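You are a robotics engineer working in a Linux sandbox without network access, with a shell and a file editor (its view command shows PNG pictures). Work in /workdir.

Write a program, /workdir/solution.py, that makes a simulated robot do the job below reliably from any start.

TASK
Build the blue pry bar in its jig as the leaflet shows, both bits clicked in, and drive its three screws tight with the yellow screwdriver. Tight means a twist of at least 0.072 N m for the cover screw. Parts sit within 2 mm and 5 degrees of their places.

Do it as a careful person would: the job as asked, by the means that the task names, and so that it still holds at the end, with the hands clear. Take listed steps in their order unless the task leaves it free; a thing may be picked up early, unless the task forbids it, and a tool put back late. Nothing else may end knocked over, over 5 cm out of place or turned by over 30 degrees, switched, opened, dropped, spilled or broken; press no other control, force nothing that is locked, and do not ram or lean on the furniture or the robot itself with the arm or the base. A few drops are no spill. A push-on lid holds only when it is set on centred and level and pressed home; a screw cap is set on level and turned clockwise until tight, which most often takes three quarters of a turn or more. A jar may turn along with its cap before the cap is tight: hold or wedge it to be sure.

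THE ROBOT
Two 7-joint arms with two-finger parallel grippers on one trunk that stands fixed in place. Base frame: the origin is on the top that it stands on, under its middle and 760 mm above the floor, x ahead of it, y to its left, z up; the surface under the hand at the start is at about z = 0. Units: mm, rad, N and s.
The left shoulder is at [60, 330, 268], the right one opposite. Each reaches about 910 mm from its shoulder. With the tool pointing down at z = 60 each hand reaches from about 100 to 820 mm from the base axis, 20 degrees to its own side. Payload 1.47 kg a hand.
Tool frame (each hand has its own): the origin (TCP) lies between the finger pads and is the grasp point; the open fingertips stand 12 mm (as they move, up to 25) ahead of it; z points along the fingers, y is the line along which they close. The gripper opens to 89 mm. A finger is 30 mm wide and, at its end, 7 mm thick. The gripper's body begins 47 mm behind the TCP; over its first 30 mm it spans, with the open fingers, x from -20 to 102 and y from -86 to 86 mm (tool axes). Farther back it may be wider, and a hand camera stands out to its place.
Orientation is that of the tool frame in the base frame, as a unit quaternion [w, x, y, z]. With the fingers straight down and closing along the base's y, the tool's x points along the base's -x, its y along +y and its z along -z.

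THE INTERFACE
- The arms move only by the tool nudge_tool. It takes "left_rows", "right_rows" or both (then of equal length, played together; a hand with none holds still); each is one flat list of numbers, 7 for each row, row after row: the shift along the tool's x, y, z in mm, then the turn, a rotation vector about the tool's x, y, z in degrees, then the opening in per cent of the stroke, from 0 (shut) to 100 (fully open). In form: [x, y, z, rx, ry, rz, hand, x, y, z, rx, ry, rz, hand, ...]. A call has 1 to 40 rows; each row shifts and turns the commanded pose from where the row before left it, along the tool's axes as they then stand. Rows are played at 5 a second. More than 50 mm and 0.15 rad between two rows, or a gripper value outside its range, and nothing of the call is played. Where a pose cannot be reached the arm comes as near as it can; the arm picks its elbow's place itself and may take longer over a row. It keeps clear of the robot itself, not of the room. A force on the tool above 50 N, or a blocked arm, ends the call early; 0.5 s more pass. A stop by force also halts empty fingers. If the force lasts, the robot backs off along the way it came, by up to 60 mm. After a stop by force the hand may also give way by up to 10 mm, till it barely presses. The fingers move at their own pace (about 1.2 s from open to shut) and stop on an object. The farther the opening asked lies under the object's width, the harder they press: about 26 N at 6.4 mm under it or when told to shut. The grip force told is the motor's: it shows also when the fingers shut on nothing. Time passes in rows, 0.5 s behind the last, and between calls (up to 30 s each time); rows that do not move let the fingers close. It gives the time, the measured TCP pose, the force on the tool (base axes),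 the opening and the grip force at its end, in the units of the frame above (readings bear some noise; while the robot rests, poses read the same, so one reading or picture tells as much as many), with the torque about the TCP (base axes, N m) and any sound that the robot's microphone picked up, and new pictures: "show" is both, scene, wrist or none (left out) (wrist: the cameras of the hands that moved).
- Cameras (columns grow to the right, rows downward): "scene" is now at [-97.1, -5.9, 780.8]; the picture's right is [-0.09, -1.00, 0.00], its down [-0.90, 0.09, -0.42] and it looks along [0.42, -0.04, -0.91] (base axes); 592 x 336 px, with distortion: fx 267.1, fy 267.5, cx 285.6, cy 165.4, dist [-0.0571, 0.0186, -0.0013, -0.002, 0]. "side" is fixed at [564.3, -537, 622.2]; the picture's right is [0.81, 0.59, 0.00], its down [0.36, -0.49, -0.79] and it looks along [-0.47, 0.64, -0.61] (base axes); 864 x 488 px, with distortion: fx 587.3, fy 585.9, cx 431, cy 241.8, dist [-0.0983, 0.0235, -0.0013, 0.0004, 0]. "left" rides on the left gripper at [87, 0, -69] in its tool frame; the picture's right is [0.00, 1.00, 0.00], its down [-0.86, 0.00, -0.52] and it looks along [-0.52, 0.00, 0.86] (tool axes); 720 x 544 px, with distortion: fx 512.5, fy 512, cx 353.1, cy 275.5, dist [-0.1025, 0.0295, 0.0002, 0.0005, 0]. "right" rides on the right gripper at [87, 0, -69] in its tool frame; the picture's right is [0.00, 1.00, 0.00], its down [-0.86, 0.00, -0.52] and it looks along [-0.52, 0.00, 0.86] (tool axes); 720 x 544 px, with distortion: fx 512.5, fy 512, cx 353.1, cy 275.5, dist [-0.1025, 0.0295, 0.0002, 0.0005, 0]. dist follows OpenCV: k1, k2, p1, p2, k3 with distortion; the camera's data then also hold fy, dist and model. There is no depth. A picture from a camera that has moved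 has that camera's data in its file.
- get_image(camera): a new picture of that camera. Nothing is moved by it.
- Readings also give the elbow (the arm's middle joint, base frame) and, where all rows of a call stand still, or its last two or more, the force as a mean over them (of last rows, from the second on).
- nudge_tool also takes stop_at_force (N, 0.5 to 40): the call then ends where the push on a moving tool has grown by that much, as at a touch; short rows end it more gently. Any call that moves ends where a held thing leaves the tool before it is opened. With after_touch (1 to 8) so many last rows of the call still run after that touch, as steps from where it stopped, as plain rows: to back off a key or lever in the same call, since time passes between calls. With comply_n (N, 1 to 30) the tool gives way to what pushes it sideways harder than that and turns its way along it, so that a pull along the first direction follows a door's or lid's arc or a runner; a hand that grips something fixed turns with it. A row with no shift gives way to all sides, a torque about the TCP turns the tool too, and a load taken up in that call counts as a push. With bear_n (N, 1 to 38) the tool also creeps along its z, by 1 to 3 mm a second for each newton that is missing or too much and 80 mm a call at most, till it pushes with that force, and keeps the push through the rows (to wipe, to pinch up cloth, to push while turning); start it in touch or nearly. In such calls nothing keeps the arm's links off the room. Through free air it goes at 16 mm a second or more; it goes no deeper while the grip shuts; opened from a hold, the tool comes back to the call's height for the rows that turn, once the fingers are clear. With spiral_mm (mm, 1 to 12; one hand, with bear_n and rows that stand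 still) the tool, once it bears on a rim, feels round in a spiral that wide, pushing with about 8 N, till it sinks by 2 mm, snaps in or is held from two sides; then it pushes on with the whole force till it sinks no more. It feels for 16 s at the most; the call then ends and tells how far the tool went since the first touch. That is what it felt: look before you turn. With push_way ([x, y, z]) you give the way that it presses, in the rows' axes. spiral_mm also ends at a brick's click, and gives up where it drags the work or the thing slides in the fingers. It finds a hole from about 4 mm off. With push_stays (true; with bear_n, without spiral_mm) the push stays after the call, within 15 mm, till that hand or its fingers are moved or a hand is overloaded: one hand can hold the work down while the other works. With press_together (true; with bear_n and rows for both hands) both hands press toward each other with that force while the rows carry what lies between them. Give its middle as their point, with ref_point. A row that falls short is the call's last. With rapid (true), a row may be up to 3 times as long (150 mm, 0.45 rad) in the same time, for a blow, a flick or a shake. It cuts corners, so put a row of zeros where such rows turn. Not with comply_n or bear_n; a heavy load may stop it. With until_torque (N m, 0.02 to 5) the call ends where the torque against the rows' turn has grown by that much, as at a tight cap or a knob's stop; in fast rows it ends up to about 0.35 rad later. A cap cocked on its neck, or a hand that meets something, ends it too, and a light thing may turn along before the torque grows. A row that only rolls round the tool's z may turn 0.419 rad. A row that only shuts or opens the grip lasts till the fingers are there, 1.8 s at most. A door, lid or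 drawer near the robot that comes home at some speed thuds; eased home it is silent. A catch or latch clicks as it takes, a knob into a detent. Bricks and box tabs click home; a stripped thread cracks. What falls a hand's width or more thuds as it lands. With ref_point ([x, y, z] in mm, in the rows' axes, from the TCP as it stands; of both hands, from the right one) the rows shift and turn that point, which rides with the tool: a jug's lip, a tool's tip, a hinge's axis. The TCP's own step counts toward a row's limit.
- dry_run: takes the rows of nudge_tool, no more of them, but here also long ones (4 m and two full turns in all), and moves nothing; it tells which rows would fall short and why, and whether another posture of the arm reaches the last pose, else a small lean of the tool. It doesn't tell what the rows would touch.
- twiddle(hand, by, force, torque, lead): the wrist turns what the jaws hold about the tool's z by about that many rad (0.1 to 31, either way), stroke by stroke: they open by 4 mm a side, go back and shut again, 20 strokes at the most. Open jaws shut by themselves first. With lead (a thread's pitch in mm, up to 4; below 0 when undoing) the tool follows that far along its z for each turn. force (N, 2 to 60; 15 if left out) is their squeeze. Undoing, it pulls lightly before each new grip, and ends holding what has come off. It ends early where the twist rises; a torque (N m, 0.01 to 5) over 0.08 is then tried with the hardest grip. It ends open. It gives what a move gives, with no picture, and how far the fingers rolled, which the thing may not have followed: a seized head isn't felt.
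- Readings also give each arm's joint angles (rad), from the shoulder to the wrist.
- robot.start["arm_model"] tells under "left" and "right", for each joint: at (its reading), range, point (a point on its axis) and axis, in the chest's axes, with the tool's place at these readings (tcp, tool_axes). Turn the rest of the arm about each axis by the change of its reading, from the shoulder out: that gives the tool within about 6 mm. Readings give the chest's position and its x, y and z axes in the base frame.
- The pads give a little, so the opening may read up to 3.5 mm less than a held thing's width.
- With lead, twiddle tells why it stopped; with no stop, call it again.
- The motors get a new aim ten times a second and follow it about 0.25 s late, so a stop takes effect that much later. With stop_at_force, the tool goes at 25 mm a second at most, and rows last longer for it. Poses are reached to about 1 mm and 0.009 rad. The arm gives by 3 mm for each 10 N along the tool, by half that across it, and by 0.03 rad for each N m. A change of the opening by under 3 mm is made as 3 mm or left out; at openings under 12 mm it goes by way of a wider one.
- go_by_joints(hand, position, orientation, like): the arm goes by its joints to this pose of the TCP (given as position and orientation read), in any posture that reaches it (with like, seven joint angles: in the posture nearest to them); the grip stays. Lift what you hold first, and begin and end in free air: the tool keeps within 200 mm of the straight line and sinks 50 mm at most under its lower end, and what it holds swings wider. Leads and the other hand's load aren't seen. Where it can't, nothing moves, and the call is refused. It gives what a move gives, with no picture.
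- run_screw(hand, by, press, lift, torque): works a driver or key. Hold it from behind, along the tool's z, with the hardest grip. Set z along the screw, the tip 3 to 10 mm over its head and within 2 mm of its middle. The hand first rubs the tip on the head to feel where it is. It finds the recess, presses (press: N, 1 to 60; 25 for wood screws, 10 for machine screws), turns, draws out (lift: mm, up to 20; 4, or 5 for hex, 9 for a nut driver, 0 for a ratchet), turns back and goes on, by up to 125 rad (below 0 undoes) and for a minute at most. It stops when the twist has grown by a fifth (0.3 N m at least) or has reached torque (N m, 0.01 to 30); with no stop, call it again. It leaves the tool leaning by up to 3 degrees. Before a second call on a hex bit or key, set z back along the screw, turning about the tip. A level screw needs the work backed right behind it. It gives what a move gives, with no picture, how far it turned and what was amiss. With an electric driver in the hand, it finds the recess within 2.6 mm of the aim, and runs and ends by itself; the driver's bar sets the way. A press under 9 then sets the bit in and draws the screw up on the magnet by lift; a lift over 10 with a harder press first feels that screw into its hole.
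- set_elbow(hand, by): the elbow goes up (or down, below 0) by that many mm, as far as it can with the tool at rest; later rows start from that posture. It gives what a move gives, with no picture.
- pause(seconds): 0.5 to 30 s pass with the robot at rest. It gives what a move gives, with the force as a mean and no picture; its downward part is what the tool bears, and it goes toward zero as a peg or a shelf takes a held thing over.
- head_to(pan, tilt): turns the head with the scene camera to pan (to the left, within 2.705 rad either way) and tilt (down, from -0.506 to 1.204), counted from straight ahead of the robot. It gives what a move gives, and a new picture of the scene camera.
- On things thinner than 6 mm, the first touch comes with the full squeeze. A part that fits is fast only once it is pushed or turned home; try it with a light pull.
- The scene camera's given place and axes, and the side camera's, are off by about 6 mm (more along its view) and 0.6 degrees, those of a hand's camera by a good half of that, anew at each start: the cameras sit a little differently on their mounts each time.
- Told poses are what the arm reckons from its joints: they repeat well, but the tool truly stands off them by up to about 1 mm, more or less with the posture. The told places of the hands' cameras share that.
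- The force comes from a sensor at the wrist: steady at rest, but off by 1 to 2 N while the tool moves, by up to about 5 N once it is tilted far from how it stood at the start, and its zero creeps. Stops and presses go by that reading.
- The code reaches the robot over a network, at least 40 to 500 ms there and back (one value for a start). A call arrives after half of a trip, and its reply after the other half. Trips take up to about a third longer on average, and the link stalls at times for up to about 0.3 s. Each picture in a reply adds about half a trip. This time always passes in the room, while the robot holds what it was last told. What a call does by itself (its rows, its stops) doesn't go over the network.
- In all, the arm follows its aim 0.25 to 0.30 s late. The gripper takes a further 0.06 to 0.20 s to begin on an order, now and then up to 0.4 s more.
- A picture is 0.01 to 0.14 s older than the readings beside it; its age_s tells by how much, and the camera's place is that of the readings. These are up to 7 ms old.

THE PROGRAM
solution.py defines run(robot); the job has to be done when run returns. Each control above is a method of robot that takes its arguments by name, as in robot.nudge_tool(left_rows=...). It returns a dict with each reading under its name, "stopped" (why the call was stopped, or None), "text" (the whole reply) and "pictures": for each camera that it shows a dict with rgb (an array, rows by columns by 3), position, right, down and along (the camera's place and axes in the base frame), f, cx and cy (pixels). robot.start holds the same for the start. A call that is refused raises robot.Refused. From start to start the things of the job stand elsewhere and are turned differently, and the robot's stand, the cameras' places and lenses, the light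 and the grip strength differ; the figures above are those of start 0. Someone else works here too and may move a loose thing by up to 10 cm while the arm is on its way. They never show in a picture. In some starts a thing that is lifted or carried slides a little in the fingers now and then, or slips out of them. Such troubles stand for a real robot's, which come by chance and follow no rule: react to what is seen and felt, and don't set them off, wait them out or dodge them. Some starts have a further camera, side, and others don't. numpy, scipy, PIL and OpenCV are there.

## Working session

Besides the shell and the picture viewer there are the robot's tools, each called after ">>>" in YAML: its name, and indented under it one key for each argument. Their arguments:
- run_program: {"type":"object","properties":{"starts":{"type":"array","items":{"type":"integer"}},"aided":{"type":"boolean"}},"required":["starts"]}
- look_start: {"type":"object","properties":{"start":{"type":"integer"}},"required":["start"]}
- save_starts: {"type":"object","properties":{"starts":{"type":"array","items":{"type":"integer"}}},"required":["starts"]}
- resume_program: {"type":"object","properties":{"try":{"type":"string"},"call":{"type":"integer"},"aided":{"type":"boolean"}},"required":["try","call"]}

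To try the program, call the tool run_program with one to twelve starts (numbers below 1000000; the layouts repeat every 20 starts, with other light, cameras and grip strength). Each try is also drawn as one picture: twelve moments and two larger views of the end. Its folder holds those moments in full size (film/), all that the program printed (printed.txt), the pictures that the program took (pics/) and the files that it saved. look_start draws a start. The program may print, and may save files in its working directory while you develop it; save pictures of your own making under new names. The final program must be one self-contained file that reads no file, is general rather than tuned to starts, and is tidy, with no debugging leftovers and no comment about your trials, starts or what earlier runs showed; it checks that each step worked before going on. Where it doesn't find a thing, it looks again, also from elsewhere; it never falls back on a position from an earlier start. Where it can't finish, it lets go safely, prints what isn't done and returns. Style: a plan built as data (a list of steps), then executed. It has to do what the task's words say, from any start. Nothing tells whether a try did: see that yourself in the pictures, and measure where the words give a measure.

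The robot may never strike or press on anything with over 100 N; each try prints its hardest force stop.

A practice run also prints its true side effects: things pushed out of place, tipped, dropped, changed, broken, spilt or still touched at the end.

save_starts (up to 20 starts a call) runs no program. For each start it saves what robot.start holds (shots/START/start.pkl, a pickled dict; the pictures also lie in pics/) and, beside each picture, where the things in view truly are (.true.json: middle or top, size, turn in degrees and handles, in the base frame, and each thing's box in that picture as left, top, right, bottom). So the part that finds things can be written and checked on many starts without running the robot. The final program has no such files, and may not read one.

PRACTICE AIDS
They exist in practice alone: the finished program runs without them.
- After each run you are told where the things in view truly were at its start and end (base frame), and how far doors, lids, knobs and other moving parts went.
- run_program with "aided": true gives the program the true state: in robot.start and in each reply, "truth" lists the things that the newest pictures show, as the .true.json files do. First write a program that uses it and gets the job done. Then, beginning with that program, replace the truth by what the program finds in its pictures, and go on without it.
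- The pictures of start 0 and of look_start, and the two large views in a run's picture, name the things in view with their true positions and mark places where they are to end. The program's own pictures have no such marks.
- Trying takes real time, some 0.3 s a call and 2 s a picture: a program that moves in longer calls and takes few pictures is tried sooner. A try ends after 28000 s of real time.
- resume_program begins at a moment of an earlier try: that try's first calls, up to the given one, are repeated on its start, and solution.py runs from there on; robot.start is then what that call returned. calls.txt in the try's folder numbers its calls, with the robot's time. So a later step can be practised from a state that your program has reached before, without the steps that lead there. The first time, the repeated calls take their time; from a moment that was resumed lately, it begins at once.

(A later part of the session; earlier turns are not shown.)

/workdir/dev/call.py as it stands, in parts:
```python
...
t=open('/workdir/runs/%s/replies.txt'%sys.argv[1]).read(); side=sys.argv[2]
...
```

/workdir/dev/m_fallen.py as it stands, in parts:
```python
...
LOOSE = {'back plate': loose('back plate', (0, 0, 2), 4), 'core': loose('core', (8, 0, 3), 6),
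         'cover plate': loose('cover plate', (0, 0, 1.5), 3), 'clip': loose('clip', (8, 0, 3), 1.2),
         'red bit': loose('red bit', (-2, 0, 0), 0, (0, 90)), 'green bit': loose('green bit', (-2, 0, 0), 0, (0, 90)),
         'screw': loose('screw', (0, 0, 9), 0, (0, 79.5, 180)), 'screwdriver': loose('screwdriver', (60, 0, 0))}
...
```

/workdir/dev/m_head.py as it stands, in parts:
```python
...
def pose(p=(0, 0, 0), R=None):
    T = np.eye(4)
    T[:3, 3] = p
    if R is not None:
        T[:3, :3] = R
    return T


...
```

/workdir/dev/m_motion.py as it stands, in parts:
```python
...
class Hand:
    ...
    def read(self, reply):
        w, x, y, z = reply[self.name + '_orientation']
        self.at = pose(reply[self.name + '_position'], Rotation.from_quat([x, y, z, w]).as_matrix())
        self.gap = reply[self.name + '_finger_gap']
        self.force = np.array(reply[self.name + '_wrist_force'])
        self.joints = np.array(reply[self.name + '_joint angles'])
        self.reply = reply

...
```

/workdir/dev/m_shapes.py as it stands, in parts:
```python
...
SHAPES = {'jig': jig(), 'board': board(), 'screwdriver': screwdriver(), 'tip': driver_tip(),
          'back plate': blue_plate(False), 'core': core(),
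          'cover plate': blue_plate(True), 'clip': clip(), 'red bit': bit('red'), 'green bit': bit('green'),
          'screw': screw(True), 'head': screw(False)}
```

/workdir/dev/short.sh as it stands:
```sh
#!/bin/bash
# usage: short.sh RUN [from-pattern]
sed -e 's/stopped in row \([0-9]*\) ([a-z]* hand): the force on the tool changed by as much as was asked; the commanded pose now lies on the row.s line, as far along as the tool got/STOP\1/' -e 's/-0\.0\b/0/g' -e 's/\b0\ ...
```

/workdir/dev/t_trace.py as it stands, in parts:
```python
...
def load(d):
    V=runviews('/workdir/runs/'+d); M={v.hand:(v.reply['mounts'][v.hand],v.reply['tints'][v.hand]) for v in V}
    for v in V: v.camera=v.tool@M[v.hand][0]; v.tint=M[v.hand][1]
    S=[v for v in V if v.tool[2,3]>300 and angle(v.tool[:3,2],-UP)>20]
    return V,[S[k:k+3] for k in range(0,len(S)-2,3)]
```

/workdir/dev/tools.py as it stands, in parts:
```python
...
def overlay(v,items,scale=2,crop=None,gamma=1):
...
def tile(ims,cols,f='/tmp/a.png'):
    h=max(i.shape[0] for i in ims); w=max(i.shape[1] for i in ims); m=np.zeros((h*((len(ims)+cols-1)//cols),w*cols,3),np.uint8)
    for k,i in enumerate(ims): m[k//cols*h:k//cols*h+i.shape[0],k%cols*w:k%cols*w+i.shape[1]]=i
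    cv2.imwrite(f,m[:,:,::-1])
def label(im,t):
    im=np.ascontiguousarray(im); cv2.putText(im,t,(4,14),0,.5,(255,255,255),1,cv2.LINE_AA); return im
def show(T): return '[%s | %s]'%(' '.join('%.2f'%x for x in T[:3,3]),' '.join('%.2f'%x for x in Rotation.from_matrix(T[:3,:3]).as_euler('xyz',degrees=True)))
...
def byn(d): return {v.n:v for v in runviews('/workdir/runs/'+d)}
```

```bash
cd /workdir && dev/short.sh 033_start135 'step 6' 190 | head -60
```

```text
#42 == step 6 ('core',) cpu 15
#42 core survey 1.31 [245.0 145.7 17.6|0 -0.2 -88.7] 0.30 [246.0 125.8 17.2|0.1 0.3 91.3] 0.10 [225.6 142.1 5.8|0 -0.1 -37.2]
#42   hand right 91.32 28.34
#43   first 0.94 [244.1 146.4 16.1|0.2 -0.3 -88.5] 0.23 [244.1 124.8 14.4|-0.1 1.1 91.8]
#44   second 0.88 [243.9 146.0 15.6|0.2 -0.4 -88.6]
#47   gripped 1.21 22.10 [0.1, 0.6, -0.1] [243.8 138.4 40.0|-179.9 0.1 91.2]
#50   held 0.45 [-4.2 0.6 -0.1|0 0.8 -0.1] 22.10
#50   jig 0.58 [187.5 -154.7 0.2|0 0 -89.9]
#51   hover off [0.5 0 -1.2|-0.2 0.4 0]
#52   short 12.40 [-0.1, 0, 0.2] STOP4 [-0.4 0.3 -13.9|-0.2 0.4 -0.1]
#53   held 0.33 [-3.4 -0.1 0|0 0.2 0.3] 22.10
#53   jig 0.58 [187.5 -154.5 0.1|0 0 -89.9]
#54   hover off [-0.1 -0.2 0.5|0.1 0.1 0.2]
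#55   short 12.14 [0.2, -0.1, -0.7] STOP4 [-0.2 0 -13.6|0 0.2 0.2]
#56   held 0.37 [4.3 -0.1 -0.1|0 0.2 0] 22.10
#56   jig 0.58 [187.3 -154.6 0.1|0 0 -90.0]
#57   hover off [-0.4 0.2 0|-0.1 0.3 0.1]
#58   short 12.86 [0, 0.4, -1.7] STOP2 [-0.6 0.4 -14.3|0.1 0.1 0]
#59   held 0.34 [-0.4 -0.8 -0.1|0 0.1 -0.1] 22.10
#59   jig 0.60 [187.7 -154.8 0.1|0 0 -89.9]
#60   hover off [0 -0.4 -0.2|0 0.2 0.2]
#61   short 14.81 [-0.3, 0.1, 1.2] stopped in row 1 (right hand): the held thing left the tool; the commanded pose is now the measured one [0.9 0.8 -16.3|-0.2 0.4 0.1]
#62 TROUBLE the core has left the fingers
#70 jig 0.55 [188.3 -155.2 -0.4|-0.7 -0.2 -89.8] 0.55 [188.0 -155.3 -0.1|-0.4 -0.2 -89.8]
#72   jig 0.58 [187.5 -154.7 0.5|0 0 -89.9]
#72   placed 0.35 0.18 [-0.3 -0.2 1.3|0.1 0 0.2] [-0.1 -0.3 1.3|0.1 0 0]
#72 core rummaged 0.43 [321.7 -91.3 30.2|106.5 9.4 -87.2] 0.41 [321.8 35.7 51.1|107.8 21.2 -83.6] 0.39 [180.5 -143.8 41.1|177.1 9.7 -88.5] 0.39 [158.2 -149.3 37.0|-98.6 5.9 -90.6]
#72   grip 353 right 19.17 [315.2 -17.5 50.7|180.0 0 -87.2] 12.01 12 5.54 False
#75   close 0.26 [216.8 -129.9 31.0|149.6 -5.1 -86.6] 0.25 [215.3 -126.3 28.4|149.3 -2.8 -88.0] 0.25 [218.0 -148.1 28.1|-106.1 0.9 -90.2]
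#75   grip 77 right 25.84 [217.1 -160.4 50.9|-180.0 0 -86.6] 22.01 12 0.95 False
#77 TROUBLE a finger met something at the core
#84 jig 1.31 [188.6 -154.6 0.4|-0.4 -0.2 -89.9] 0.85 [188.6 -154.6 0.4|-0.5 -0.3 -89.9]
#86   jig 0.73 [187.7 -154.0 0.1|0 0.1 -89.9]
#86   placed 0.36 0.13 [0.2 -0.4 1.4|0 -0.1 0.2] [0.4 -0.5 1.4|0 -0.1 0]
#86 core rummaged 0.54 [132.9 -144.1 8.5|162.3 2.1 -89.1] 0.43 [212.0 -145.0 35.6|-175.6 1.6 90.2] 0.42 [211.6 -149.5 30.8|-176.1 -3.4 89.8] 0.38 [216.9 -118.8 34.8|-94.7 -7.2 -89.3]
#86   grip 45 right 25.24 [131.7 -129.7 24.5|-180.0 0 90.9] 22.78 6 4.09 False
#89   close 0.44 [131.3 -143.3 9.4|166.7 1.0 -88.7] 0.40 [131.7 -147.6 12.9|-171.1 -3.8 91.1] 0.39 [131.8 -147.0 11.0|166.4 1.4 -88.8]
#89   grip 89 right 27.29 [130.3 -128.9 25.1|180.0 0 91.3] 22.79 6 4.48 False
#91 TROUBLE a finger met something at the core
#98 jig 1.29 [188.2 -155.2 -0.7|-0.7 -0.1 -89.9] 0.87 [187.8 -154.4 -2.9|-0.9 0.6 -90.0]
#100   jig 0.69 [187.9 -154.1 0.4|0 0 -89.9]
#100   placed 0.36 0.10 [-0.3 -0.5 2.9|0 0.3 0.3] [-0.1 -0.6 2.9|0 0.3 0.1]
#100 core rummaged 0.55 [131.8 -144.1 7.1|168.7 0.3 -88.4] 0.49 [132.6 -147.0 10.2|166.0 2.7 -88.9] 0.37 [132.4 -160.2 7.3|-168.9 -0.5 91.6] 0.35 [152.3 -163.4 35.3|99.1 13.1 92.3]
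#100   grip 53 right 24.18 [130.6 -122.4 24.6|180.0 0 -88.4] 22.75 6 2.95 False
#103   close 0.54 [131.7 -143.4 7.9|167.7 0.2 -88.4] 0.43 [132.0 -146.5 9.1|167.7 1.8 -88.7] 0.41 [132.4 -169.7 7.9|-168.1 -0.1 91.6]
#103   grip 59 right 26.13 [130.7 -129.1 24.9|180.0 0 -88.4] 22.77 6 2.78 False
#105 TROUBLE a finger met something at the core
#112 jig 1.31 [188.9 -155.4 2.0|-0.4 -0.8 -89.7] 0.88 [188.6 -154.9 0.3|-0.4 -0.2 -89.8]
#114   jig 0.73 [187.8 -153.9 -0.1|0 0.1 -89.9]
#114   placed 0.38 0.10 [-0.1 -0.6 3.7|0 -0.2 0.2] [0.1 -0.7 3.7|0 -0.2 0]
#114 core rummaged 0.53 [132.8 -143.6 9.8|166.5 -2.7 -87.7] 0.40 [215.6 -129.9 29.2|-92.6 1.3 -89.9] 0.39 [215.8 -129.6 31.9|-92.6 -1.1 -89.8] 0.35 [151.5 -150.8 26.0|102.0 -13.0 87.4]
#114   grip 23 left 23.82 [131.3 -122.0 24.4|180.0 0 -87.7] 22.79 6 4.22 False
#123   close 0.48 [132.3 -144.4 8.8|165.6 -1.2 -88.2] 0.39 [132.5 -149.0 8.7|-164.9 -0.2 91.5] 0.38 [132.8 -159.8 9.2|-165.6 1.4 91.8]
#123   grip 85 left 26.56 [130.9 -122.8 24.8|180.0 0 -88.2] 22.80 6 4.73 False
#125 TROUBLE a finger met something at the core
#132 jig 1.44 [189.4 -155.6 0.4|-1.0 -0.1 -89.8] 1.05 [186.8 -154.4 0|0 -0.1 88.4]
#134   jig 0.70 [188.2 -154.5 0.2|0 0.1 -90.0]
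#134   placed 0.34 0.10 [-0.1 -0.2 3.7|0 -0.1 0.2] [0.1 -0.3 3.7|0 -0.1 -0.1]
#134 core rummaged 0.44 [134.3 -145.3 9.0|167.4 2.0 -88.9] 0.41 [135.4 -146.9 13.7|164.0 4.0 -89.4] 0.34 [154.1 -160.3 33.7|100.9 1.8 90.5] 0.33 [152.5 -160.3 25.8|101.1 3.5 90.8]
#134   grip 29 left 22.13 [132.6 -93.8 25.4|180.0 0 -88.9] 22.78 6 5.29 False
```

```bash
cd /workdir && cat > /tmp/t5.py <<'E'
exec(open('/workdir/dev/tools.py').read())
st=pickle.load(open('/workdir/shots/136/start.pkl','rb')); print([(c,p['rgb'].mean().round()) for c,p in st['pictures'].items()])
V=byn('033_start135')
ims=[]
for n in (44,50,53,56):
    v=V[n]; s=v.reply['state']; h=s['hands'][v.hand]
    it=[(SHAPES['core'],v.tool@h['held'])] if h['load'] else []
    ims.append(label(overlay(v,it,1),str(n)))
    print(n,[(t['name'],np.round(t['centre'],1),round(t['yaw'],1)) for t in v.reply['truth'] if 'core' in t['name']], show(v.tool))
tile(ims,2)
E
OMP_NUM_THREADS=1 timeout 100 python3 /tmp/t5.py
```

```text
[('scene', np.float64(110.0)), ('right', np.float64(138.0)), ('left', np.float64(191.0)), ('side', np.float64(107.0))]
44 [('pry bar core', array([246., 133.,  19.]), -89.0)] [244.30 138.30 74.90 | -179.76 0.08 91.78]
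50 [('pry bar core', array([ 187., -154.,   53.]), -90.0)] [187.00 -148.90 78.70 | -180.00 0.16 90.32]
53 [('pry bar core', array([ 187., -158.,   53.]), -90.0)] [186.70 -152.60 78.20 | -179.75 1.05 90.41]
56 [('pry bar core', array([ 187., -162.,   53.]), -90.0)] [186.20 -156.60 78.30 | -179.68 1.13 89.84]
```

View /tmp/a.png

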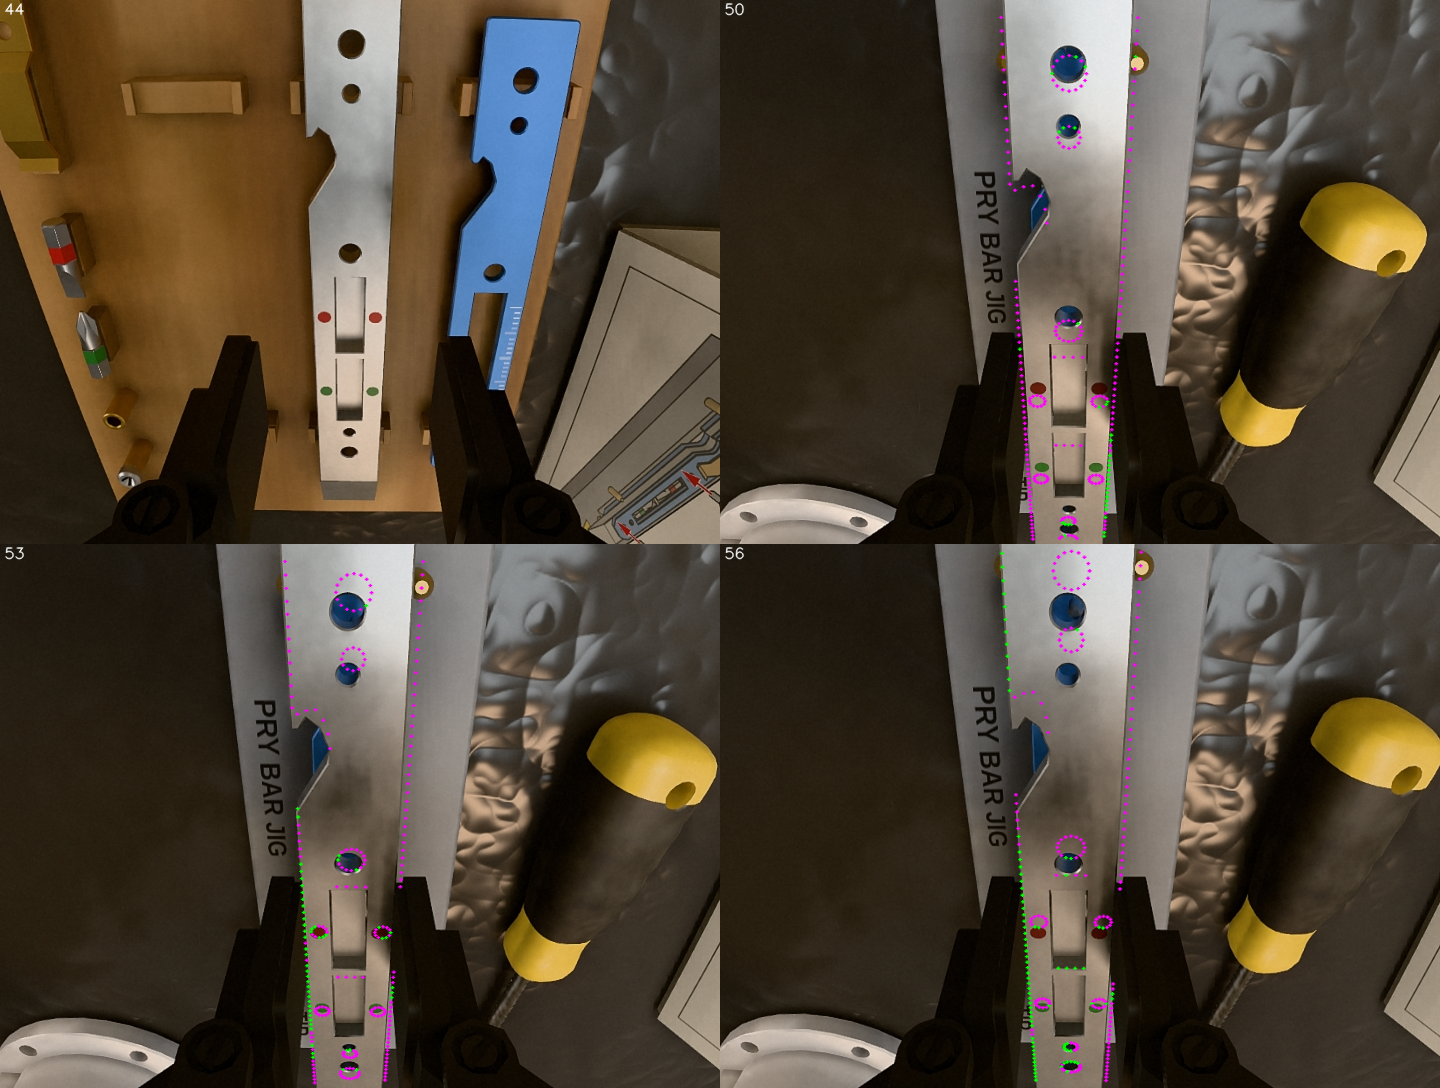

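```bash
cd /workdir && dev/short.sh 033_start137 'step 7' 170 | head -42; echo; dev/short.sh 033_start137 'step 15' 170 | head -30
```

```text
#69 == step 7 ('red bit',) cpu 67
#69 red bit survey 0.90 [202.1 83.5 6.0|0.1 0 -86.7] 0.39 [233.3 -494.3 5.9|0 0 -13.4] 0.35 [248.9 -478.5 34.1|0.1 0.1 -169.3] 0.33 [297.5 84.6 6.1|0 0 94.2]
#69   hand right 93.30 30.50
#70   first 0.64 [203.5 82.8 17.8|0.1 0.1 -86.1] 0.24 [199.4 83.1 6.1|0 0.1 109.4]
#71   second 0.77 [203.7 83.2 19.0|0.1 0.1 -85.3]
#71   rests [203.7 83.4 19.2|0.1 0.1 -85.1]
#74   gripped 0.52 7.10 [0.1, 0.3, 0.1] [203.6 87.1 41.2|-180.0 0.2 94.9]
#77   held 1.06 [1.0 0 0|0 0 0] 7.10
#77   jig 0.72 [234.8 -200.4 -0.1|0 0 -89.8]
#78   hover off [-0.5 0.5 -0.3|0.3 0.1 0.1]
#79   short 0.12 [0.3, 0.1, 0.5] None [-0.1 0.5 -0.4|0.3 0.1 0.1]
#83   jig 0.83 [235.3 -200.3 -0.5|0 0 -89.9]
#83   placed 0.30 0.56 [0 0.1 2.9|0 0.2 0.2] [0 0.2 2.9|0 0.2 0.4]
#83 TROUBLE the red bit is not in its seat
#90 jig 1.56 [235.2 -197.8 -0.7|-1.1 0.2 -90.1] 0.88 [235.2 -197.8 -0.9|-1.1 0.2 -90.1]
#92   jig 0.80 [235.3 -200.3 -0.3|-0.1 0 -89.8]
#92   placed 0.29 0.55 [0.2 0.2 2.6|0 0.1 0.5] [0.2 0.3 2.6|0 0.1 0.6]
#92 red bit rummaged 0.49 [235.2 -186.7 35.0|144.2 0 78.1] 0.47 [237.2 -192.6 34.9|93.9 0.7 -88.9] 0.46 [236.1 -187.1 34.6|-158.7 1.8 70.4] 0.43 [233.7 -192.8 34.1|-144.8
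#92   grip 1037 right 29.35 [234.8 -188.6 56.6|-180.0 0 78.1] 6.69 12 2.12 True
#95   close 0.31 [234.9 -194.2 37.1|109.2 -1.8 -95.7] 0.31 [233.5 -194.9 34.6|159.6 0.9 -100.0] 0.28 [232.8 -197.8 34.6|-135.7 -0.5 -101.5]
#95   grip 1522 right 31.39 [235.1 -191.5 58.3|-180.0 1.8 84.3] 7.21 12 2.19 True
#98   gripped 1.12 4.80 [0.1, -2.0, 3.3] [235.3 -191.5 60.4|-179.8 1.7 84.7]
#98 TROUBLE the fingers missed the red bit
#105 jig 1.29 [234.9 -198.1 -1.1|-0.6 0.2 -90.2] 0.89 [234.9 -198.1 -1.2|-0.6 0.2 -90.2]
#107   jig 0.73 [235.0 -200.6 -0.7|0.1 0 -90.1]
#107   placed 0.49 0.81 [0.4 0 0.8|0 -0.2 0.1] [0.4 0.1 0.8|0 -0.2 0.3]
#107 == step 8 ('red bit',) cpu 107
#108   jig 0.73 [235.0 -200.0 0.2|0.1 0 -90.0]
#108   offset -1.33
#111   regrip 7.10 [0.7 0.3 -0.1|0 0 0.2]
#119   shifted 1.33 7.10 [1.4, 0.2, -0.2]
#122   jig 0.82 [234.9 -199.8 0.1|-0.1 0 -89.8]
#122   offset 0.38
#126 HEARD heard: snap
#126   press [-1.0, -0.3, 2.5] [1.0 0.7 5.6|0 -0.3 0.3] STOP14 True
#127 == step 9 ('green bit',) cpu 108
#127 green bit survey 0.98 [206.3 51.7 5.9|0 0 94.8] 0.87 [206.0 52.7 5.8|0 0 -80.4] 0.41 [243.5 -224.5 33.9|0 0 -94.4] 0.31 [225.6 -224.1 6.1|0 0 -115.9]
#133   hand left -85.17 58.16
#134   first 0.73 [206.8 52.3 21.0|0.1 -0.4 94.7] 0.43 [207.5 51.8 20.2|-0.1 0 -91.8]
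#135   second 0.80 [206.4 52.6 19.5|0.1 -0.4 95.3]
#135   rests [206.3 52.8 19.2|0.1 -0.4 95.3]
#138   gripped 1.22 7.10 [0.1, 0.2, 0.3] [206.8 50.2 41.7|180.0 -0.2 -84.7]

#205 == step 15 ('middle screw',) cpu 135
#205 screw survey 1.41 [213.9 -33.5 9.0|0 0 0] 1.09 [211.6 -5.3 9.0|0 0 0] 0.50 [374.8 -55.2 0|0 0 0] 0.36 [243.1 -70.8 0|0 0 0]
#205   hand right -90.00 30.86
#206   first 1.00 [209.0 -2.4 0|0 0 0] 1.00 [211.8 -32.0 0|0 0 0]
#207   second 0.67 [214.4 -36.1 10.7|0 0 90.0]
#207   rests [214.3 -35.7 10.1|0 0 90.0]
#210   gripped 0.63 8.80 [-0.2, 0.1, 0.3] [214.5 -35.6 46.4|179.8 -0.1 -90.2]
#212 DROP middle screw [233.6, -162.2, 92.3]
#212 TROUBLE slip
#220 jig 1.19 [234.3 -198.7 -0.4|-0.7 0 -90.0] 0.84 [234.3 -198.7 -0.4|-0.7 0 -90.0]
#222   jig 0.68 [235.0 -200.6 -0.8|0.1 -0.2 -89.9]
#222   placed 0.48 1.00 [-0.2 0.2 -0.2|0 0 0] [-0.5 0.2 -0.2|0 0 0.1]
#222 == step 16 ('front screw',) cpu 142
#222 screw survey 1.45 [212.0 -7.7 9.0|0 0 0] 0.43 [354.1 96.5 0|0 0 0] 0.39 [159.7 -86.7 0|0 0 0] 0.34 [371.6 -58.6 9.0|0 0 0]
#228   hand left 0.00 45.55
#229   first 1.00 [207.7 -5.3 0|0 0 0] 0.29 [254.6 -64.9 0|0 0 0]
#230   second 0.65 [210.8 -8.1 8.8|0 0 0]
#230   rests [211.2 -8.4 10.0|0 0 0]
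#233   gripped 0.54 8.80 [0.3, 1.1, 0.8] [210.6 -8.7 46.1|-179.9 0.3 0.1]
#236   held 0.68 [1.0 -0.1 0|-0.1 0 0] 8.80
#236   jig 0.58 [235.1 -199.4 -0.5|0 0 -90.6]
#237   hover off [0.5 0.3 -0.4|-0.3 -0.2 -0.1]
#238   short 0.15 [0, -0.2, 0.4] None [0.4 0 -0.6|-0.3 -0.2 -0.1]
#242   jig 0.66 [234.7 -199.6 -0.3|0.1 0 -90.6]
#242   placed 0.80 1.00 [0.4 0.3 -0.1|0 0 0] [0.1 0.5 -0.1|0 0 0.1]
#242 == step 17 clear_hands cpu 145
```

```bash
cd /workdir && dev/short.sh 033_start134 'step 14' 170 | head -75
```

```text
#188 == step 14 ('rear screw',) cpu 94
#188 screw survey 1.50 [198.3 -4.0 9.0|0 0 0] 1.10 [209.8 62.1 9.0|0 0 0] 0.93 [212.1 33.8 9.0|0 0 0] 0.49 [377.2 -9.0 0|0 0 0]
#188   hand right 0.00 64.80
#189   first 1.00 [207.5 39.5 0|0 0 0] 0.96 [193.0 -2.8 0|0 0 0]
#190   second 0.58 [196.3 -4.7 9.3|0 0 0]
#190   rests [196.6 -4.9 10.0|0 0 0]
#193   gripped 1.95 0.00 [-0.2, -0.3, 3.4] [197.3 -3.3 49.0|-179.9 -0.1 -0.1]
#193 TROUBLE the fingers missed the rear screw
#200 jig 1.37 [255.5 -175.1 -1.0|-1.0 -0.3 -83.8] 0.88 [255.5 -175.0 -0.9|-1.1 -0.3 -83.8]
#202   jig 0.73 [254.5 -175.2 0.2|-0.2 -0.1 -83.9]
#202   placed 0.14 0.10 [-0.1 0.2 3.7|0 0 0] [-0.6 0.3 3.7|0 0 -0.1]
#207 screw rummaged 0.49 [163.4 -44.8 0.7|-55.5 70.8 -16.5] 0.46 [163.6 -45.7 1.6|-58.3 70.5 -6.0] 0.46 [173.3 -37.4 16.2|178.9 -0.2 13.4] 0.46 [173.6 -37.5 17.3|-179.7 0
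#207   grip 412 right 19.96 [156.5 -50.7 24.2|180.0 0 40.6] 4.80 12 0.49 False
#210   close 0.44 [161.7 -44.4 2.4|-57.3 -67.8 -82.1] 0.43 [161.6 -44.5 2.3|-74.4 -42.8 -61.8] 0.43 [161.6 -44.5 2.2|-56.7 -68.4 -82.6]
#210   grip 779 right 26.85 [154.5 -50.1 24.0|180.0 0 38.6] 4.79 12 2.12 False
#213   gripped 1.45 3.60 [0.2, 0, 1.9] [154.7 -50.4 26.0|179.9 -0.1 38.5]
#214 TROUBLE the right hand stopped short: stopped in row 4 (right hand): the held thing left the tool; the commanded pose is now the measured one
#222 jig 1.27 [255.6 -175.2 -1.2|-1.1 -0.4 -83.9] 0.89 [255.6 -175.2 -1.2|-1.1 -0.4 -83.9]
#224   jig 0.71 [254.5 -174.8 0.6|-0.1 0 -84.0]
#224   placed 0.14 0.10 [-0.1 0.1 4.0|0 0 0] [-0.6 0.2 4.0|0 0 -0.1]
#229 screw rummaged 0.50 [163.7 -44.9 1.0|73.3 52.4 109.2] 0.48 [174.0 -37.5 15.1|-179.9 -0.8 36.8] 0.47 [164.5 -45.5 0.6|79.7 -10.9 135.6] 0.47 [163.6 -44.7 0.8|73.0 49.
#229   grip 783 right 24.92 [156.0 -49.8 24.2|-180.0 0 -147.4] 4.77 12 2.14 False
#232   close 0.38 [163.5 -43.7 1.5|78.1 -12.1 132.1] 0.37 [163.7 -43.7 1.8|79.6 16.6 127.9] 0.34 [173.0 -37.0 1.6|-76.2 34.6 -41.0]
#232   grip 773 right 25.22 [155.6 -50.2 24.1|-180.0 0 -140.4] 4.79 12 1.66 False
#235   gripped 1.47 3.90 [0, -0.3, 2.8] [155.6 -50.0 25.1|-180.0 0.1 -140.5]
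#236 TROUBLE the right hand stopped short: stopped in row 4 (right hand): the held thing left the tool; the commanded pose is now the measured one
#244 jig 1.55 [255.5 -175.0 -0.9|-1.0 -0.3 -83.9] 0.88 [255.5 -175.0 -0.8|-1.0 -0.3 -83.9]
#246   jig 0.73 [254.5 -174.8 0.5|-0.1 -0.1 -84.0]
#246   placed 0.16 0.10 [0.3 0.5 2.3|0 0 0] [-0.2 0.6 2.3|0 0 -0.1]
#251 screw rummaged 0.49 [174.8 -37.2 16.2|-178.8 -0.4 22.4] 0.48 [165.5 -44.8 1.2|79.8 6.9 133.0] 0.48 [163.7 -43.4 1.6|74.4 47.9 105.6] 0.48 [175.5 -33.0 2.2|-53.2 72.7
#251   grip 4535 right 30.50 [174.8 -37.0 34.2|180.0 0 94.0] 4.79 12 5.11 False
#254   close 0.46 [163.2 -44.9 1.2|-37.6 75.0 1.5] 0.44 [163.0 -44.7 1.5|78.7 -7.3 127.9] 0.43 [163.2 -44.8 1.0|77.8 -12.3 131.0]
#254   grip 772 left 23.89 [156.2 -50.8 24.0|-180.0 0 -140.0] 4.78 12 2.13 False
#263   close 0.36 [162.8 -43.4 1.1|-74.3 -47.4 -65.1] 0.35 [166.4 -40.6 1.1|-77.3 -30.2 -59.6] 0.35 [166.6 -40.6 1.2|-77.9 29.3 -44.7]
#263   grip 776 left 26.65 [155.5 -48.9 24.2|-180.0 0 -143.4] 4.79 12 2.05 False
#266   gripped 0.71 3.60 [-0.5, -0.2, 2.5] [155.8 -49.6 25.6|-179.9 0 -143.3]
#267 TROUBLE the left hand stopped short: stopped in row 3 (left hand): the held thing left the tool; the commanded pose is now the measured one
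#275 jig 1.16 [251.7 -175.4 -1.3|-1.1 -0.2 -84.1] 0.79 [251.8 -175.4 -2.2|-1.1 -0.3 -84.0]
#277   jig 0.74 [253.3 -174.4 -0.9|-0.1 0 -84.0]
#277   placed 0.20 0.23 [0.3 0 3.6|0 0 0] [-0.3 0.2 3.6|0 0 -0.1]
#287 screw rummaged 0.46 [166.9 -44.7 0.4|-49.1 72.5 -5.2] 0.44 [167.2 -45.1 1.3|57.5 69.7 110.2] 0.42 [165.1 -43.9 1.2|75.8 44.2 104.7] 0.42 [176.4 -37.6 16.3|-177.9 -0.
#287   grip 386 left 17.15 [173.1 -38.5 24.3|180.0 0 45.3] 8.90 12 2.38 False
#295   close 0.44 [163.9 -43.4 1.6|34.4 75.8 74.4] 0.43 [163.6 -43.2 1.4|-75.9 36.5 -44.0] 0.28 [161.2 -45.1 1.3|79.8 3.6 127.0]
#295   grip 787 left 26.92 [156.7 -49.1 24.0|180.0 0 39.1] 4.77 12 2.14 False
#298   gripped 0.95 3.10 [-0.5, 1.2, 4.4] [156.8 -49.5 26.8|179.9 0 39.0]
#299 TROUBLE the left hand stopped short: stopped in row 4 (left hand): the held thing left the tool; the commanded pose is now the measured one
#307 jig 1.23 [252.0 -175.4 -1.3|-1.1 -0.2 -84.0] 0.82 [252.0 -175.5 -1.5|-1.1 -0.2 -84.0]
#309   jig 0.69 [253.5 -174.3 -1.2|-0.1 0 -83.9]
#309   placed 0.16 0.20 [-0.1 -0.2 0.2|0 0 0] [-0.6 0 0.2|0 0 -0.1]
#319 screw rummaged 0.50 [167.4 -44.0 1.1|79.6 -2.4 138.2] 0.49 [167.2 -44.0 1.0|80.6 -1.6 134.8] 0.46 [167.1 -44.0 0.5|80.3 -2.0 135.9] 0.46 [167.1 -44.1 0.5|80.7 -0.7 1
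#319   grip 757 right 17.75 [175.4 -35.2 24.1|180.0 0 47.7] 8.89 12 4.42 False
#322   close 0.49 [164.8 -43.6 2.2|45.4 74.4 86.0] 0.47 [164.8 -43.7 2.0|-11.3 78.0 28.3] 0.39 [165.6 -43.0 4.3|-63.6 -64.3 -71.5]
#322   grip 763 right 19.81 [157.7 -49.5 24.1|180.0 0 39.5] 4.79 12 2.10 False
#325   gripped 1.51 3.90 [0.1, 0.2, 0.2] [158.6 -48.9 25.7|-179.9 0 39.6]
#335 screw rummaged 0.45 [267.2 105.6 10.1|-69.0 61.6 25.4] 0.44 [266.9 105.6 9.8|-80.1 -13.1 1.4] 0.42 [265.7 118.9 23.5|-179.1 -1.1 68.0] 0.42 [265.7 119.0 23.2|-179.3 
#335   grip 788 right 23.85 [268.2 96.6 31.8|180.0 0 96.8] 4.79 12 1.78 False
#338   close 0.48 [265.4 106.0 9.9|74.3 44.4 170.4] 0.45 [265.3 106.1 10.1|-79.4 -12.4 -1.2] 0.44 [265.4 106.8 10.4|-77.6 -0.2 1.8]
#338   grip 785 right 25.80 [265.7 96.9 32.4|180.0 0 91.6] 4.80 12 1.77 False
#341   gripped 1.16 3.90 [0.6, -0.5, 1.8] [265.8 96.6 33.1|-180.0 0.2 91.8]
#342 meeting right 65.93 [265.8 -23.7 184.7|179.8 -39.4 80.3]
#349   taken 9.10 [-2.2, 0.8, 0]
#357 HEARD heard: thud
#357 DROP rear screw [264.6, -17.9, 190.2]
#357 TROUBLE slip
#365 jig 1.05 [252.1 -175.0 -2.0|-1.1 -0.3 -84.0] 0.79 [252.0 -174.9 -1.2|-1.2 -0.2 -84.0]
#367   jig 0.70 [253.3 -174.6 -0.4|-0.1 -0.1 -84.1]
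#367   placed 0.18 0.55 [-0.2 0 1.7|0 0 0] [-0.8 0.2 1.7|0 0 -0.1]
#377 screw rummaged 0.47 [222.0 43.7 10.4|77.4 36.1 -167.7] 0.47 [221.5 43.6 11.2|72.5 53.2 179.8] 0.45 [221.6 43.7 11.5|73.8 41.4 -175.6] 0.44 [221.6 43.7 12.4|79.0 14.0
#377   grip 0 None -inf
#385   close 0.35 [219.2 42.9 10.5|71.5 -58.5 -148.9] 0.35 [219.3 43.0 10.5|71.7 -53.9 -149.4] 0.34 [210.2 61.2 32.1|-173.9 18.3 15.4]
#385   grip 2 left 7.39 [232.6 54.9 31.8|180.0 0 15.1] 16.59 6 0.46 False
#388   gripped 0.89 10.40 [0.4, -0.7, 2.2] [232.9 54.3 33.2|179.8 -0.1 14.5]
#388 TROUBLE the fingers missed the rear screw
#395 jig 1.23 [252.2 -174.8 -1.1|-1.3 -0.3 -83.9] 0.82 [252.3 -174.8 -1.2|-1.3 -0.3 -83.9]
#397   jig 0.71 [253.5 -174.4 -1.1|0 0 -84.0]
```

```bash
cd /workdir && dev/short.sh 033_start133 'DROP red' 190 | head -24; grep -A12 '^#113 ' runs/033_start133/replies.txt | cut -c1-250 | head -8; echo; dev/short.sh 033_start133 'DROP front' 190 | grep -v ' jig ' | head -22; echo;  dev/short.sh 033_start132 'DROP middle' 190 | grep -v ' jig '| head -50
```

```text
#99 DROP red bit [223.5, -60.1, 85.2]
#99 TROUBLE slip
#107 jig 1.71 [236.4 -149.9 0.1|-0.6 0 -90.2] 0.92 [236.4 -149.9 0.2|-0.6 0 -90.2]
#109   jig 0.86 [235.5 -150.5 -0.3|0 0 -90.2]
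#109   placed 0.27 0.38 [-0.5 0 -0.3|0 -0.1 0.2] [-0.5 -0.3 -0.3|0 -0.1 -0.2]
#109 red bit rummaged 0.58 [194.1 -52.4 3.3|-77.6 0 58.0] 0.58 [194.2 -52.4 3.3|-79.3 -1.1 57.2] 0.54 [193.7 -52.1 3.4|-63.0 0.2 60.3] 0.53 [194.0 -52.1 4.0|-68.3 -2.4 59.0]
#109   grip 20 right 7.69 [181.4 -72.8 24.1|180.0 0 58.0] 7.00 6 1.57 False
#112   close 0.46 [191.7 -52.5 3.4|-69.8 -0.4 58.7] 0.46 [192.0 -52.6 3.3|-75.7 -1.0 58.0] 0.45 [191.7 -52.4 3.5|-63.9 -1.3 57.1]
#112   grip 50 right 10.47 [181.8 -68.7 25.0|180.0 0 58.7] 7.23 6 1.45 False
#113 TROUBLE the right hand stopped short: stopped in row 3 (right hand): the force on the tool passed its limit at 50 N (the readings are from after the stop); the commanded pose is now the
#120 jig 1.32 [236.0 -150.0 0.2|-0.5 0.1 -90.3] 0.89 [236.0 -150.0 0.2|-0.5 0.1 -90.3]
#122   jig 0.87 [235.5 -150.3 -0.2|0 0 -90.2]
#122   placed 0.31 0.38 [-0.4 0 0|0 0 -0.3] [-0.5 -0.3 0|0 0 -0.6]
#122 red bit rummaged 0.59 [193.7 -52.5 4.2|-72.8 -0.4 57.8] 0.57 [193.7 -52.6 3.8|92.3 -0.2 60.9] 0.57 [193.7 -52.5 4.0|-72.1 0.6 57.5] 0.53 [193.3 -52.1 4.1|-63.3 -1.9 58.3]
#122   grip 22 right 8.50 [175.9 -48.8 24.5|180.0 0 -32.2] 12.03 12 0.46 False
#125   close 0.56 [191.5 -51.6 3.8|-68.3 0.5 60.8] 0.56 [191.8 -51.8 3.9|-68.8 0.9 59.3] 0.55 [191.6 -51.6 4.1|-72.4 -1.1 60.7]
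#125   grip 61 right 14.59 [181.1 -45.7 25.0|180.0 0 -29.2] 24.95 6 2.44 False
#128   gripped 0.25 25.10 [0.6, 0.1, 0.6] [180.9 -45.6 25.5|179.9 0 -29.3]
#138 red bit rummaged 0.49 [253.9 119.6 11.7|88.8 0.8 -88.1] 0.48 [254.5 119.6 11.1|32.2 -0.8 -83.6] 0.48 [254.4 125.8 11.9|-151.2 0.3 85.4] 0.47 [254.4 119.6 11.9|37.8 -0.8 -85.7]
#138   grip 1369 right 30.42 [253.9 121.3 32.5|180.0 0.8 -88.1] 6.43 12 3.57 True
#141   close 0.41 [254.0 120.1 11.8|46.0 -0.9 -87.7] 0.40 [254.2 120.2 11.8|44.7 -1.2 -85.9] 0.38 [254.1 126.2 11.9|-163.1 0.3 89.8]
#141   grip 948 right 29.40 [253.9 122.4 33.0|180.0 -0.9 -87.7] 7.12 12 1.50 True
#144   gripped 0.90 6.30 [0.2, 0.1, 2.0] [254.0 122.3 33.5|-179.9 -0.8 -88.1]
#147   held 0.77 [-3.0 0 0|0 0 0] 6.30
#113 nudge_tool {'right_rows': '3 rows, last [0.0, 0.0, 0.0, 0.0, 0.0, 0.0, 14.9]'}
time_s: 395.6
left_position: [-217.2, 684.8, 390.1]
left_orientation: [0.001, 0.438, 0.899, 0.0]
left_wrist_force: [-0.4, 0.2, 0.0]
left_wrist_torque: [-0.02, -0.07, 0.01]
left_finger_gap: 88.8
left_grip_force: 0.2

#282 DROP front screw [232.3, -183.8, 92.7]
#282 TROUBLE slip
#292   placed 0.18 0.10 [0 0.1 1.7|0 0 0] [-0.2 -0.2 1.7|0 0 -0.1]
#297 screw rummaged 0.53 [236.6 -71.5 52.2|-179.5 -1.2 29.9] 0.50 [237.7 -123.8 50.6|-177.7 0.2 124.0] 0.50 [237.9 -124.8 48.5|-176.5 1.2 107.4] 0.49 [237.2 -124.1 50.1|-178.9 -0.7 125.0]
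#297   grip 4633 right 30.50 [236.7 -71.3 70.3|180.0 0 55.2] 4.78 12 5.11 False
#300   close 0.37 [235.9 -70.4 53.4|179.7 -1.2 -166.8] 0.31 [237.4 -70.8 50.5|-179.6 -2.5 -174.1] 0.30 [236.9 -69.2 54.9|-177.4 -3.8 -165.9]
#300   grip 4673 right 32.50 [235.8 -70.4 71.5|180.0 0 59.3] 4.90 12 4.81 False
#303   gripped 0.63 0.00 [-0.3, -0.4, 0.1] [236.0 -70.4 72.1|180.0 0.2 59.3]
#303 TROUBLE the fingers missed the front screw
#312   placed 0.17 0.10 [-0.1 -0.1 3.8|0 0 0] [-0.3 -0.4 3.8|0 0 -0.1]
#317 screw rummaged 0.51 [236.2 -70.7 52.4|178.1 -0.1 103.5] 0.50 [237.6 -123.4 51.9|-177.4 -1.2 123.4] 0.49 [237.4 -123.8 52.1|-179.2 -1.7 125.1] 0.49 [237.2 -123.7 53.9|-179.7 -0.4 106.3]
#317   grip 4554 right 30.50 [236.3 -70.6 70.5|180.0 0 77.8] 4.94 12 4.81 False
#320   close 0.34 [235.3 -70.2 53.3|-179.3 0.7 178.1] 0.30 [236.0 -69.3 55.0|-177.8 1.0 159.2] 0.29 [235.2 -71.5 51.7|-177.6 0.1 -136.7]
#320   grip 4674 right 32.50 [235.3 -70.3 71.3|180.0 0 75.0] 4.88 12 4.80 False
#323   gripped 0.85 0.00 [0, -0.3, -0.2] [235.6 -70.1 72.2|179.8 0 74.9]
#323 TROUBLE the fingers missed the front screw
#332   placed 0.19 0.10 [-0.1 0 3.6|0 0 0] [-0.3 -0.3 3.6|0 0 -0.1]
#337 screw rummaged 0.52 [236.8 -124.0 50.6|179.8 -1.1 120.3] 0.51 [237.8 -124.0 51.6|-178.4 -0.2 118.9] 0.51 [236.6 -71.7 52.3|-176.9 2.1 -61.8] 0.50 [236.6 -71.8 52.7|-177.6 -0.2 -17.8]
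#337   grip 4141 right 30.50 [236.7 -123.9 68.7|-180.0 0 110.9] 4.78 12 4.62 False
#340   close 0.37 [236.3 -125.7 49.1|-180.0 1.3 93.2] 0.36 [235.0 -123.0 52.1|-173.7 2.4 -169.5] 0.36 [235.4 -123.6 53.5|178.2 0 15.2]
#340   grip 4093 right 32.50 [236.3 -125.9 67.2|180.0 0 92.7] 4.80 12 3.78 False
#343   gripped 0.67 0.00 [-0.2, -0.1, -0.2] [236.1 -125.5 68.0|179.8 -0.1 92.4]

#246 DROP middle screw [204.3, -152.4, 89.8]
#246 TROUBLE slip
#256   placed 0.25 0.10 [0 0.5 3.9|0 0 0] [0 0.4 3.9|0 0 0.1]
#266 screw rummaged 0.54 [228.7 -162.4 52.5|178.6 -0.8 -59.1] 0.52 [228.8 -162.3 51.7|177.9 -0.6 -62.9] 0.52 [228.7 -162.0 54.7|179.4 0.7 -62.5] 0.52 [228.5 -162.7 53.8|178.3 -1.1 -7.1]
#266   grip 4191 right 30.50 [228.7 -162.7 70.6|180.0 0 -89.4] 4.88 12 4.79 False
#269   close 0.37 [203.7 -138.0 26.1|-78.2 9.3 -177.2] 0.36 [227.0 -161.4 52.6|-175.5 3.6 -59.8] 0.35 [227.4 -161.1 53.4|-177.4 2.3 -54.3]
#269   grip 635 right 28.00 [203.5 -128.8 48.4|180.0 0 -89.2] 4.78 12 3.25 False
#272   gripped 0.74 0.00 [-0.5, 0.2, -0.1] [203.2 -128.5 49.1|180.0 -0.2 -89.1]
#272 TROUBLE the fingers missed the middle screw
#286   placed 0.28 0.10 [-0.2 0.2 3.7|0 0 0] [-0.2 0.1 3.7|0 0 0.1]
#296 screw rummaged 0.53 [228.9 -161.9 54.4|178.1 -1.4 -60.8] 0.53 [228.9 -162.2 53.4|178.1 0 -54.8] 0.52 [228.9 -162.9 54.4|179.5 1.1 -64.0] 0.52 [229.0 -161.9 53.9|177.8 -1.5 -61.3]
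#296   grip 4808 right 30.50 [228.8 -162.1 72.5|180.0 0 5.5] 4.96 12 4.80 False
#299   close 0.32 [227.0 -160.4 53.6|-179.4 -0.3 116.8] 0.31 [227.6 -160.2 53.9|-177.5 -1.6 140.0] 0.30 [230.7 -160.1 48.8|-167.6 33.2 30.4]
#299   grip 5098 right 32.50 [226.9 -160.4 71.6|180.0 0 -1.6] 4.80 12 5.12 False
#302   gripped 0.67 0.00 [-0.4, 0.1, 0.1] [227.0 -159.8 72.3|179.9 0.2 -1.8]
#302 TROUBLE the fingers missed the middle screw
#316   placed 0.26 0.10 [0.3 -0.2 3.8|0 0 0] [0.3 -0.2 3.8|0 0 0.1]
#326 screw rummaged 0.53 [228.6 -162.3 50.9|-178.9 0.7 170.9] 0.53 [204.1 -154.6 15.2|2.0 1.1 98.2] 0.50 [228.9 -163.0 50.2|179.9 -1.1 171.1] 0.48 [229.0 -161.5 54.5|179.3 0.2 -58.9]
#326   grip 4548 right 30.50 [228.6 -162.4 69.0|180.0 0 53.1] 4.89 12 4.81 False
#329   close 0.52 [203.1 -151.6 16.8|-0.2 0.9 -2.3] 0.38 [227.4 -161.1 53.1|-179.1 1.8 35.3] 0.34 [204.9 -150.1 20.3|1.7 -0.8 2.7]
#329   grip 1381 right 28.41 [198.3 -145.5 51.5|179.2 0.5 -47.9] 8.90 12 2.75 True
#332   close 0.48 [203.7 -150.7 15.7|0.7 1.3 -111.7] 0.47 [203.7 -150.8 15.8|0.8 1.1 -109.0] 0.34 [201.2 -149.7 30.8|179.7 -0.5 -17.4]
#332   grip 1474 right 30.35 [197.9 -145.1 51.0|-178.5 0 -50.8] 8.90 12 2.75 True
#334 TROUBLE a finger met something at the middle screw
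#348   placed 0.25 0.10 [0.1 0 4.0|0 0 0] [0.1 -0.1 4.0|0 0 0.1]
#358 screw rummaged 0.48 [227.8 -161.9 51.7|-178.4 -1.6 -83.8] 0.44 [230.7 -162.8 53.4|178.8 -0.4 -89.2] 0.40 [212.0 -156.5 19.2|-56.7 -75.4 58.8] 0.40 [212.0 -156.7 18.6|-62.4 -70.0 63.7]
#358   grip 4374 right 30.50 [227.9 -162.1 69.8|180.0 0 81.9] 4.98 12 4.80 False
#361   close 0.38 [227.8 -160.0 53.6|-177.7 -3.8 -168.7] 0.37 [227.1 -160.1 53.9|-177.4 -0.4 -174.5] 0.33 [226.6 -173.0 38.6|25.8 -79.9 -117.4]
#361   grip 4615 right 32.50 [227.4 -160.5 71.8|180.0 0 72.3] 5.01 12 4.44 False
#364   gripped 0.62 0.00 [-0.1, 0.6, 0.4] [227.4 -160.3 72.3|-180.0 0.3 72.3]
#364 TROUBLE the fingers missed the middle screw
#378   placed 0.28 0.10 [0 0.1 3.8|0 0 0] [0 0 3.8|0 0 0.1]
#388 screw rummaged 0.53 [229.1 -161.7 55.0|178.8 -2.5 -179.5] 0.52 [228.7 -162.2 54.3|180.0 1.4 -12.5] 0.49 [229.0 -162.0 52.4|-179.4 -1.1 179.2] 0.49 [228.8 -163.1 51.0|178.7 -1.8 -178.6]
#388   grip 5238 right 30.50 [228.7 -161.5 73.2|180.0 0 154.2] 4.79 12 5.06 False
#391   close 0.51 [204.3 -151.8 16.7|-0.4 -1.1 -20.1] 0.50 [203.8 -152.0 16.7|-1.4 1.1 3.2] 0.41 [204.3 -152.1 15.3|0.2 -3.1 -112.5]
#391   grip 1346 right 30.64 [198.6 -146.6 51.5|180.0 1.1 137.8] 8.83 12 2.75 True
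#393 TROUBLE a finger met something at the middle screw
#407   placed 0.24 0.10 [-0.1 0.3 3.6|0 0 0] [-0.1 0.3 3.6|0 0 0.1]
#417 screw rummaged 0.51 [228.4 -162.2 51.7|179.7 2.0 168.4] 0.51 [204.2 -153.7 14.4|0.1 2.3 3.9] 0.50 [228.5 -162.8 51.0|178.7 1.2 166.6] 0.50 [204.9 -153.8 16.1|0.2 0.3 -1.9]
#417   grip 4408 right 30.50 [228.6 -162.2 69.9|180.0 0 55.9] 4.93 12 4.80 False
#420   close 0.49 [203.7 -151.7 17.1|-0.3 -0.9 -30.6] 0.39 [226.9 -160.4 51.9|178.2 0.7 0.9] 0.38 [204.8 -150.5 19.6|0 1.0 -128.5]
#420   grip 1470 right 28.40 [195.9 -148.2 51.3|-179.5 0.8 158.0] 8.84 12 2.75 True
#423   close 0.51 [203.9 -151.9 16.2|0.7 -0.2 109.9] 0.51 [203.9 -152.0 16.3|0.6 0.5 60.0] 0.51 [203.9 -152.0 16.2|0.8 0.4 89.7]
#423   grip 1455 right 30.42 [197.0 -148.8 51.6|-179.6 -0.7 157.4] 8.89 12 2.75 True
#426   gripped 0.47 8.80 [-0.2, 0.4, 0.2] [197.2 -148.6 52.2|-179.8 -0.7 157.3]
#429   held 0.70 [0.1 0 0|0 0 0] 8.80
#430   hover off [-0.6 -0.5 -0.1|0.1 0 -0.2]
#431   short 1.70 [-0.2, 0.1, 0.7] STOP10 [0.3 0.2 -2.2|0.1 0 -0.2]
#435   placed 0.86 1.00 [-0.3 0.2 -0.5|0 0 0] [-0.3 0.1 -0.5|0 0 0.1]
#435 == step 16 ('front screw',) cpu 354
```

```bash
cd /workdir && cat dev/call.py; python3 dev/call.py 033_start135 right 90 91 | cut -c1-400; cat > /tmp/t5.py <<'E'
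exec(open('/workdir/dev/tools.py').read())
V=byn('033_start135')
T=pose((131.3,-143.3,9.4),Rotation.from_euler('xyz',(166.7,1,-88.7),degrees=True).as_matrix())
ims=[]
for n in (87,88,89,75):
    v=V[n]
    ims.append(label(overlay(v,[(LOOSE['core'],T)],1),str(n)))
    print(n,[{k:t[k] for k in t if k not in('name','box')} for t in v.reply['truth'] if 'core' in t['name']], show(v.tool))
tile(ims,2)
E
OMP_NUM_THREADS=1 timeout 100 python3 /tmp/t5.py
```

```text
import sys,re
t=open('/workdir/runs/%s/replies.txt'%sys.argv[1]).read(); side=sys.argv[2]
for n in sys.argv[3:]:
    b=re.search(r'^#%s .*?(?=^#\d|\Z)'%n,t,re.S|re.M).group(0).split('\n')
    other='left' if side=='right' else 'right'
    print(b[0][:150]); print('   ',' | '.join(l.replace(side+'_','') for l in b[1:] if l and not l.startswith((other,'chest','head pan','truth')) and 'orientation' not in l and 'elbow' not in l and 'joint ang' not in l and 'picture' not in l)[:1100])
#90 nudge_tool {'right_rows': '4 rows, last [0.0, 0.0, 0.0, 0.0, 0.0, 0.0, 32.4]'}
    time_s: 315.5 | position: [129.9, -129.0, 41.2] | wrist_force: [-0.2, -0.2, 0.1] | wrist_torque: [0.04, -0.04, -0.01] | finger_gap: 28.8 | grip_force: 0.1 | right joints allow a turn about the tool's z of: [2.443, -3.491]
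#91 nudge_tool {'right_rows': '15 rows, last [0.0, 0.0, 0.0, -0.0, 0.0, 0.0, 32.4]', 'stop_at_force': 4}
    time_s: 318.0 | position: [130.3, -128.3, 33.3] | wrist_force: [-0.1, -0.3, 0.4] | wrist_torque: [0.02, -0.04, -0.01] | finger_gap: 28.8 | grip_force: 0.2 | right joints allow a turn about the tool's z of: [2.443, -3.491] | stopped in row 9 (right hand): the force on the tool changed by as much as was asked; the commanded pose now lies on the row's line, as far along as the tool got
87 [{'centre': [132.0, -157.0, 3.0], 'size': [186.0, 22.0, 6.0], 'yaw': -88.0, 'tilt': 180, 'foot_top_z': [0.0, 6.0]}] [171.50 -140.80 159.20 | -179.76 -0.41 90.81]
88 [{'centre': [132.0, -157.0, 3.0], 'size': [186.0, 22.0, 6.0], 'yaw': -88.0, 'tilt': 180, 'foot_top_z': [0.0, 6.0]}] [171.50 -140.80 159.10 | -179.76 -0.41 90.81]
89 [{'centre': [132.0, -157.0, 3.0], 'size': [186.0, 22.0, 6.0], 'yaw': -88.0, 'tilt': 180, 'foot_top_z': [0.0, 6.0]}] [132.40 -152.30 159.40 | 179.92 -0.08 90.81]
75 [{'centre': [180.0, -156.0, 36.0], 'size': [186.0, 22.0, 6.0], 'yaw': -88.0, 'tilt': 21, 'foot_top_z': [29.0, 44.0]}] [319.00 -99.60 159.50 | 180.00 0.00 -86.92]
```

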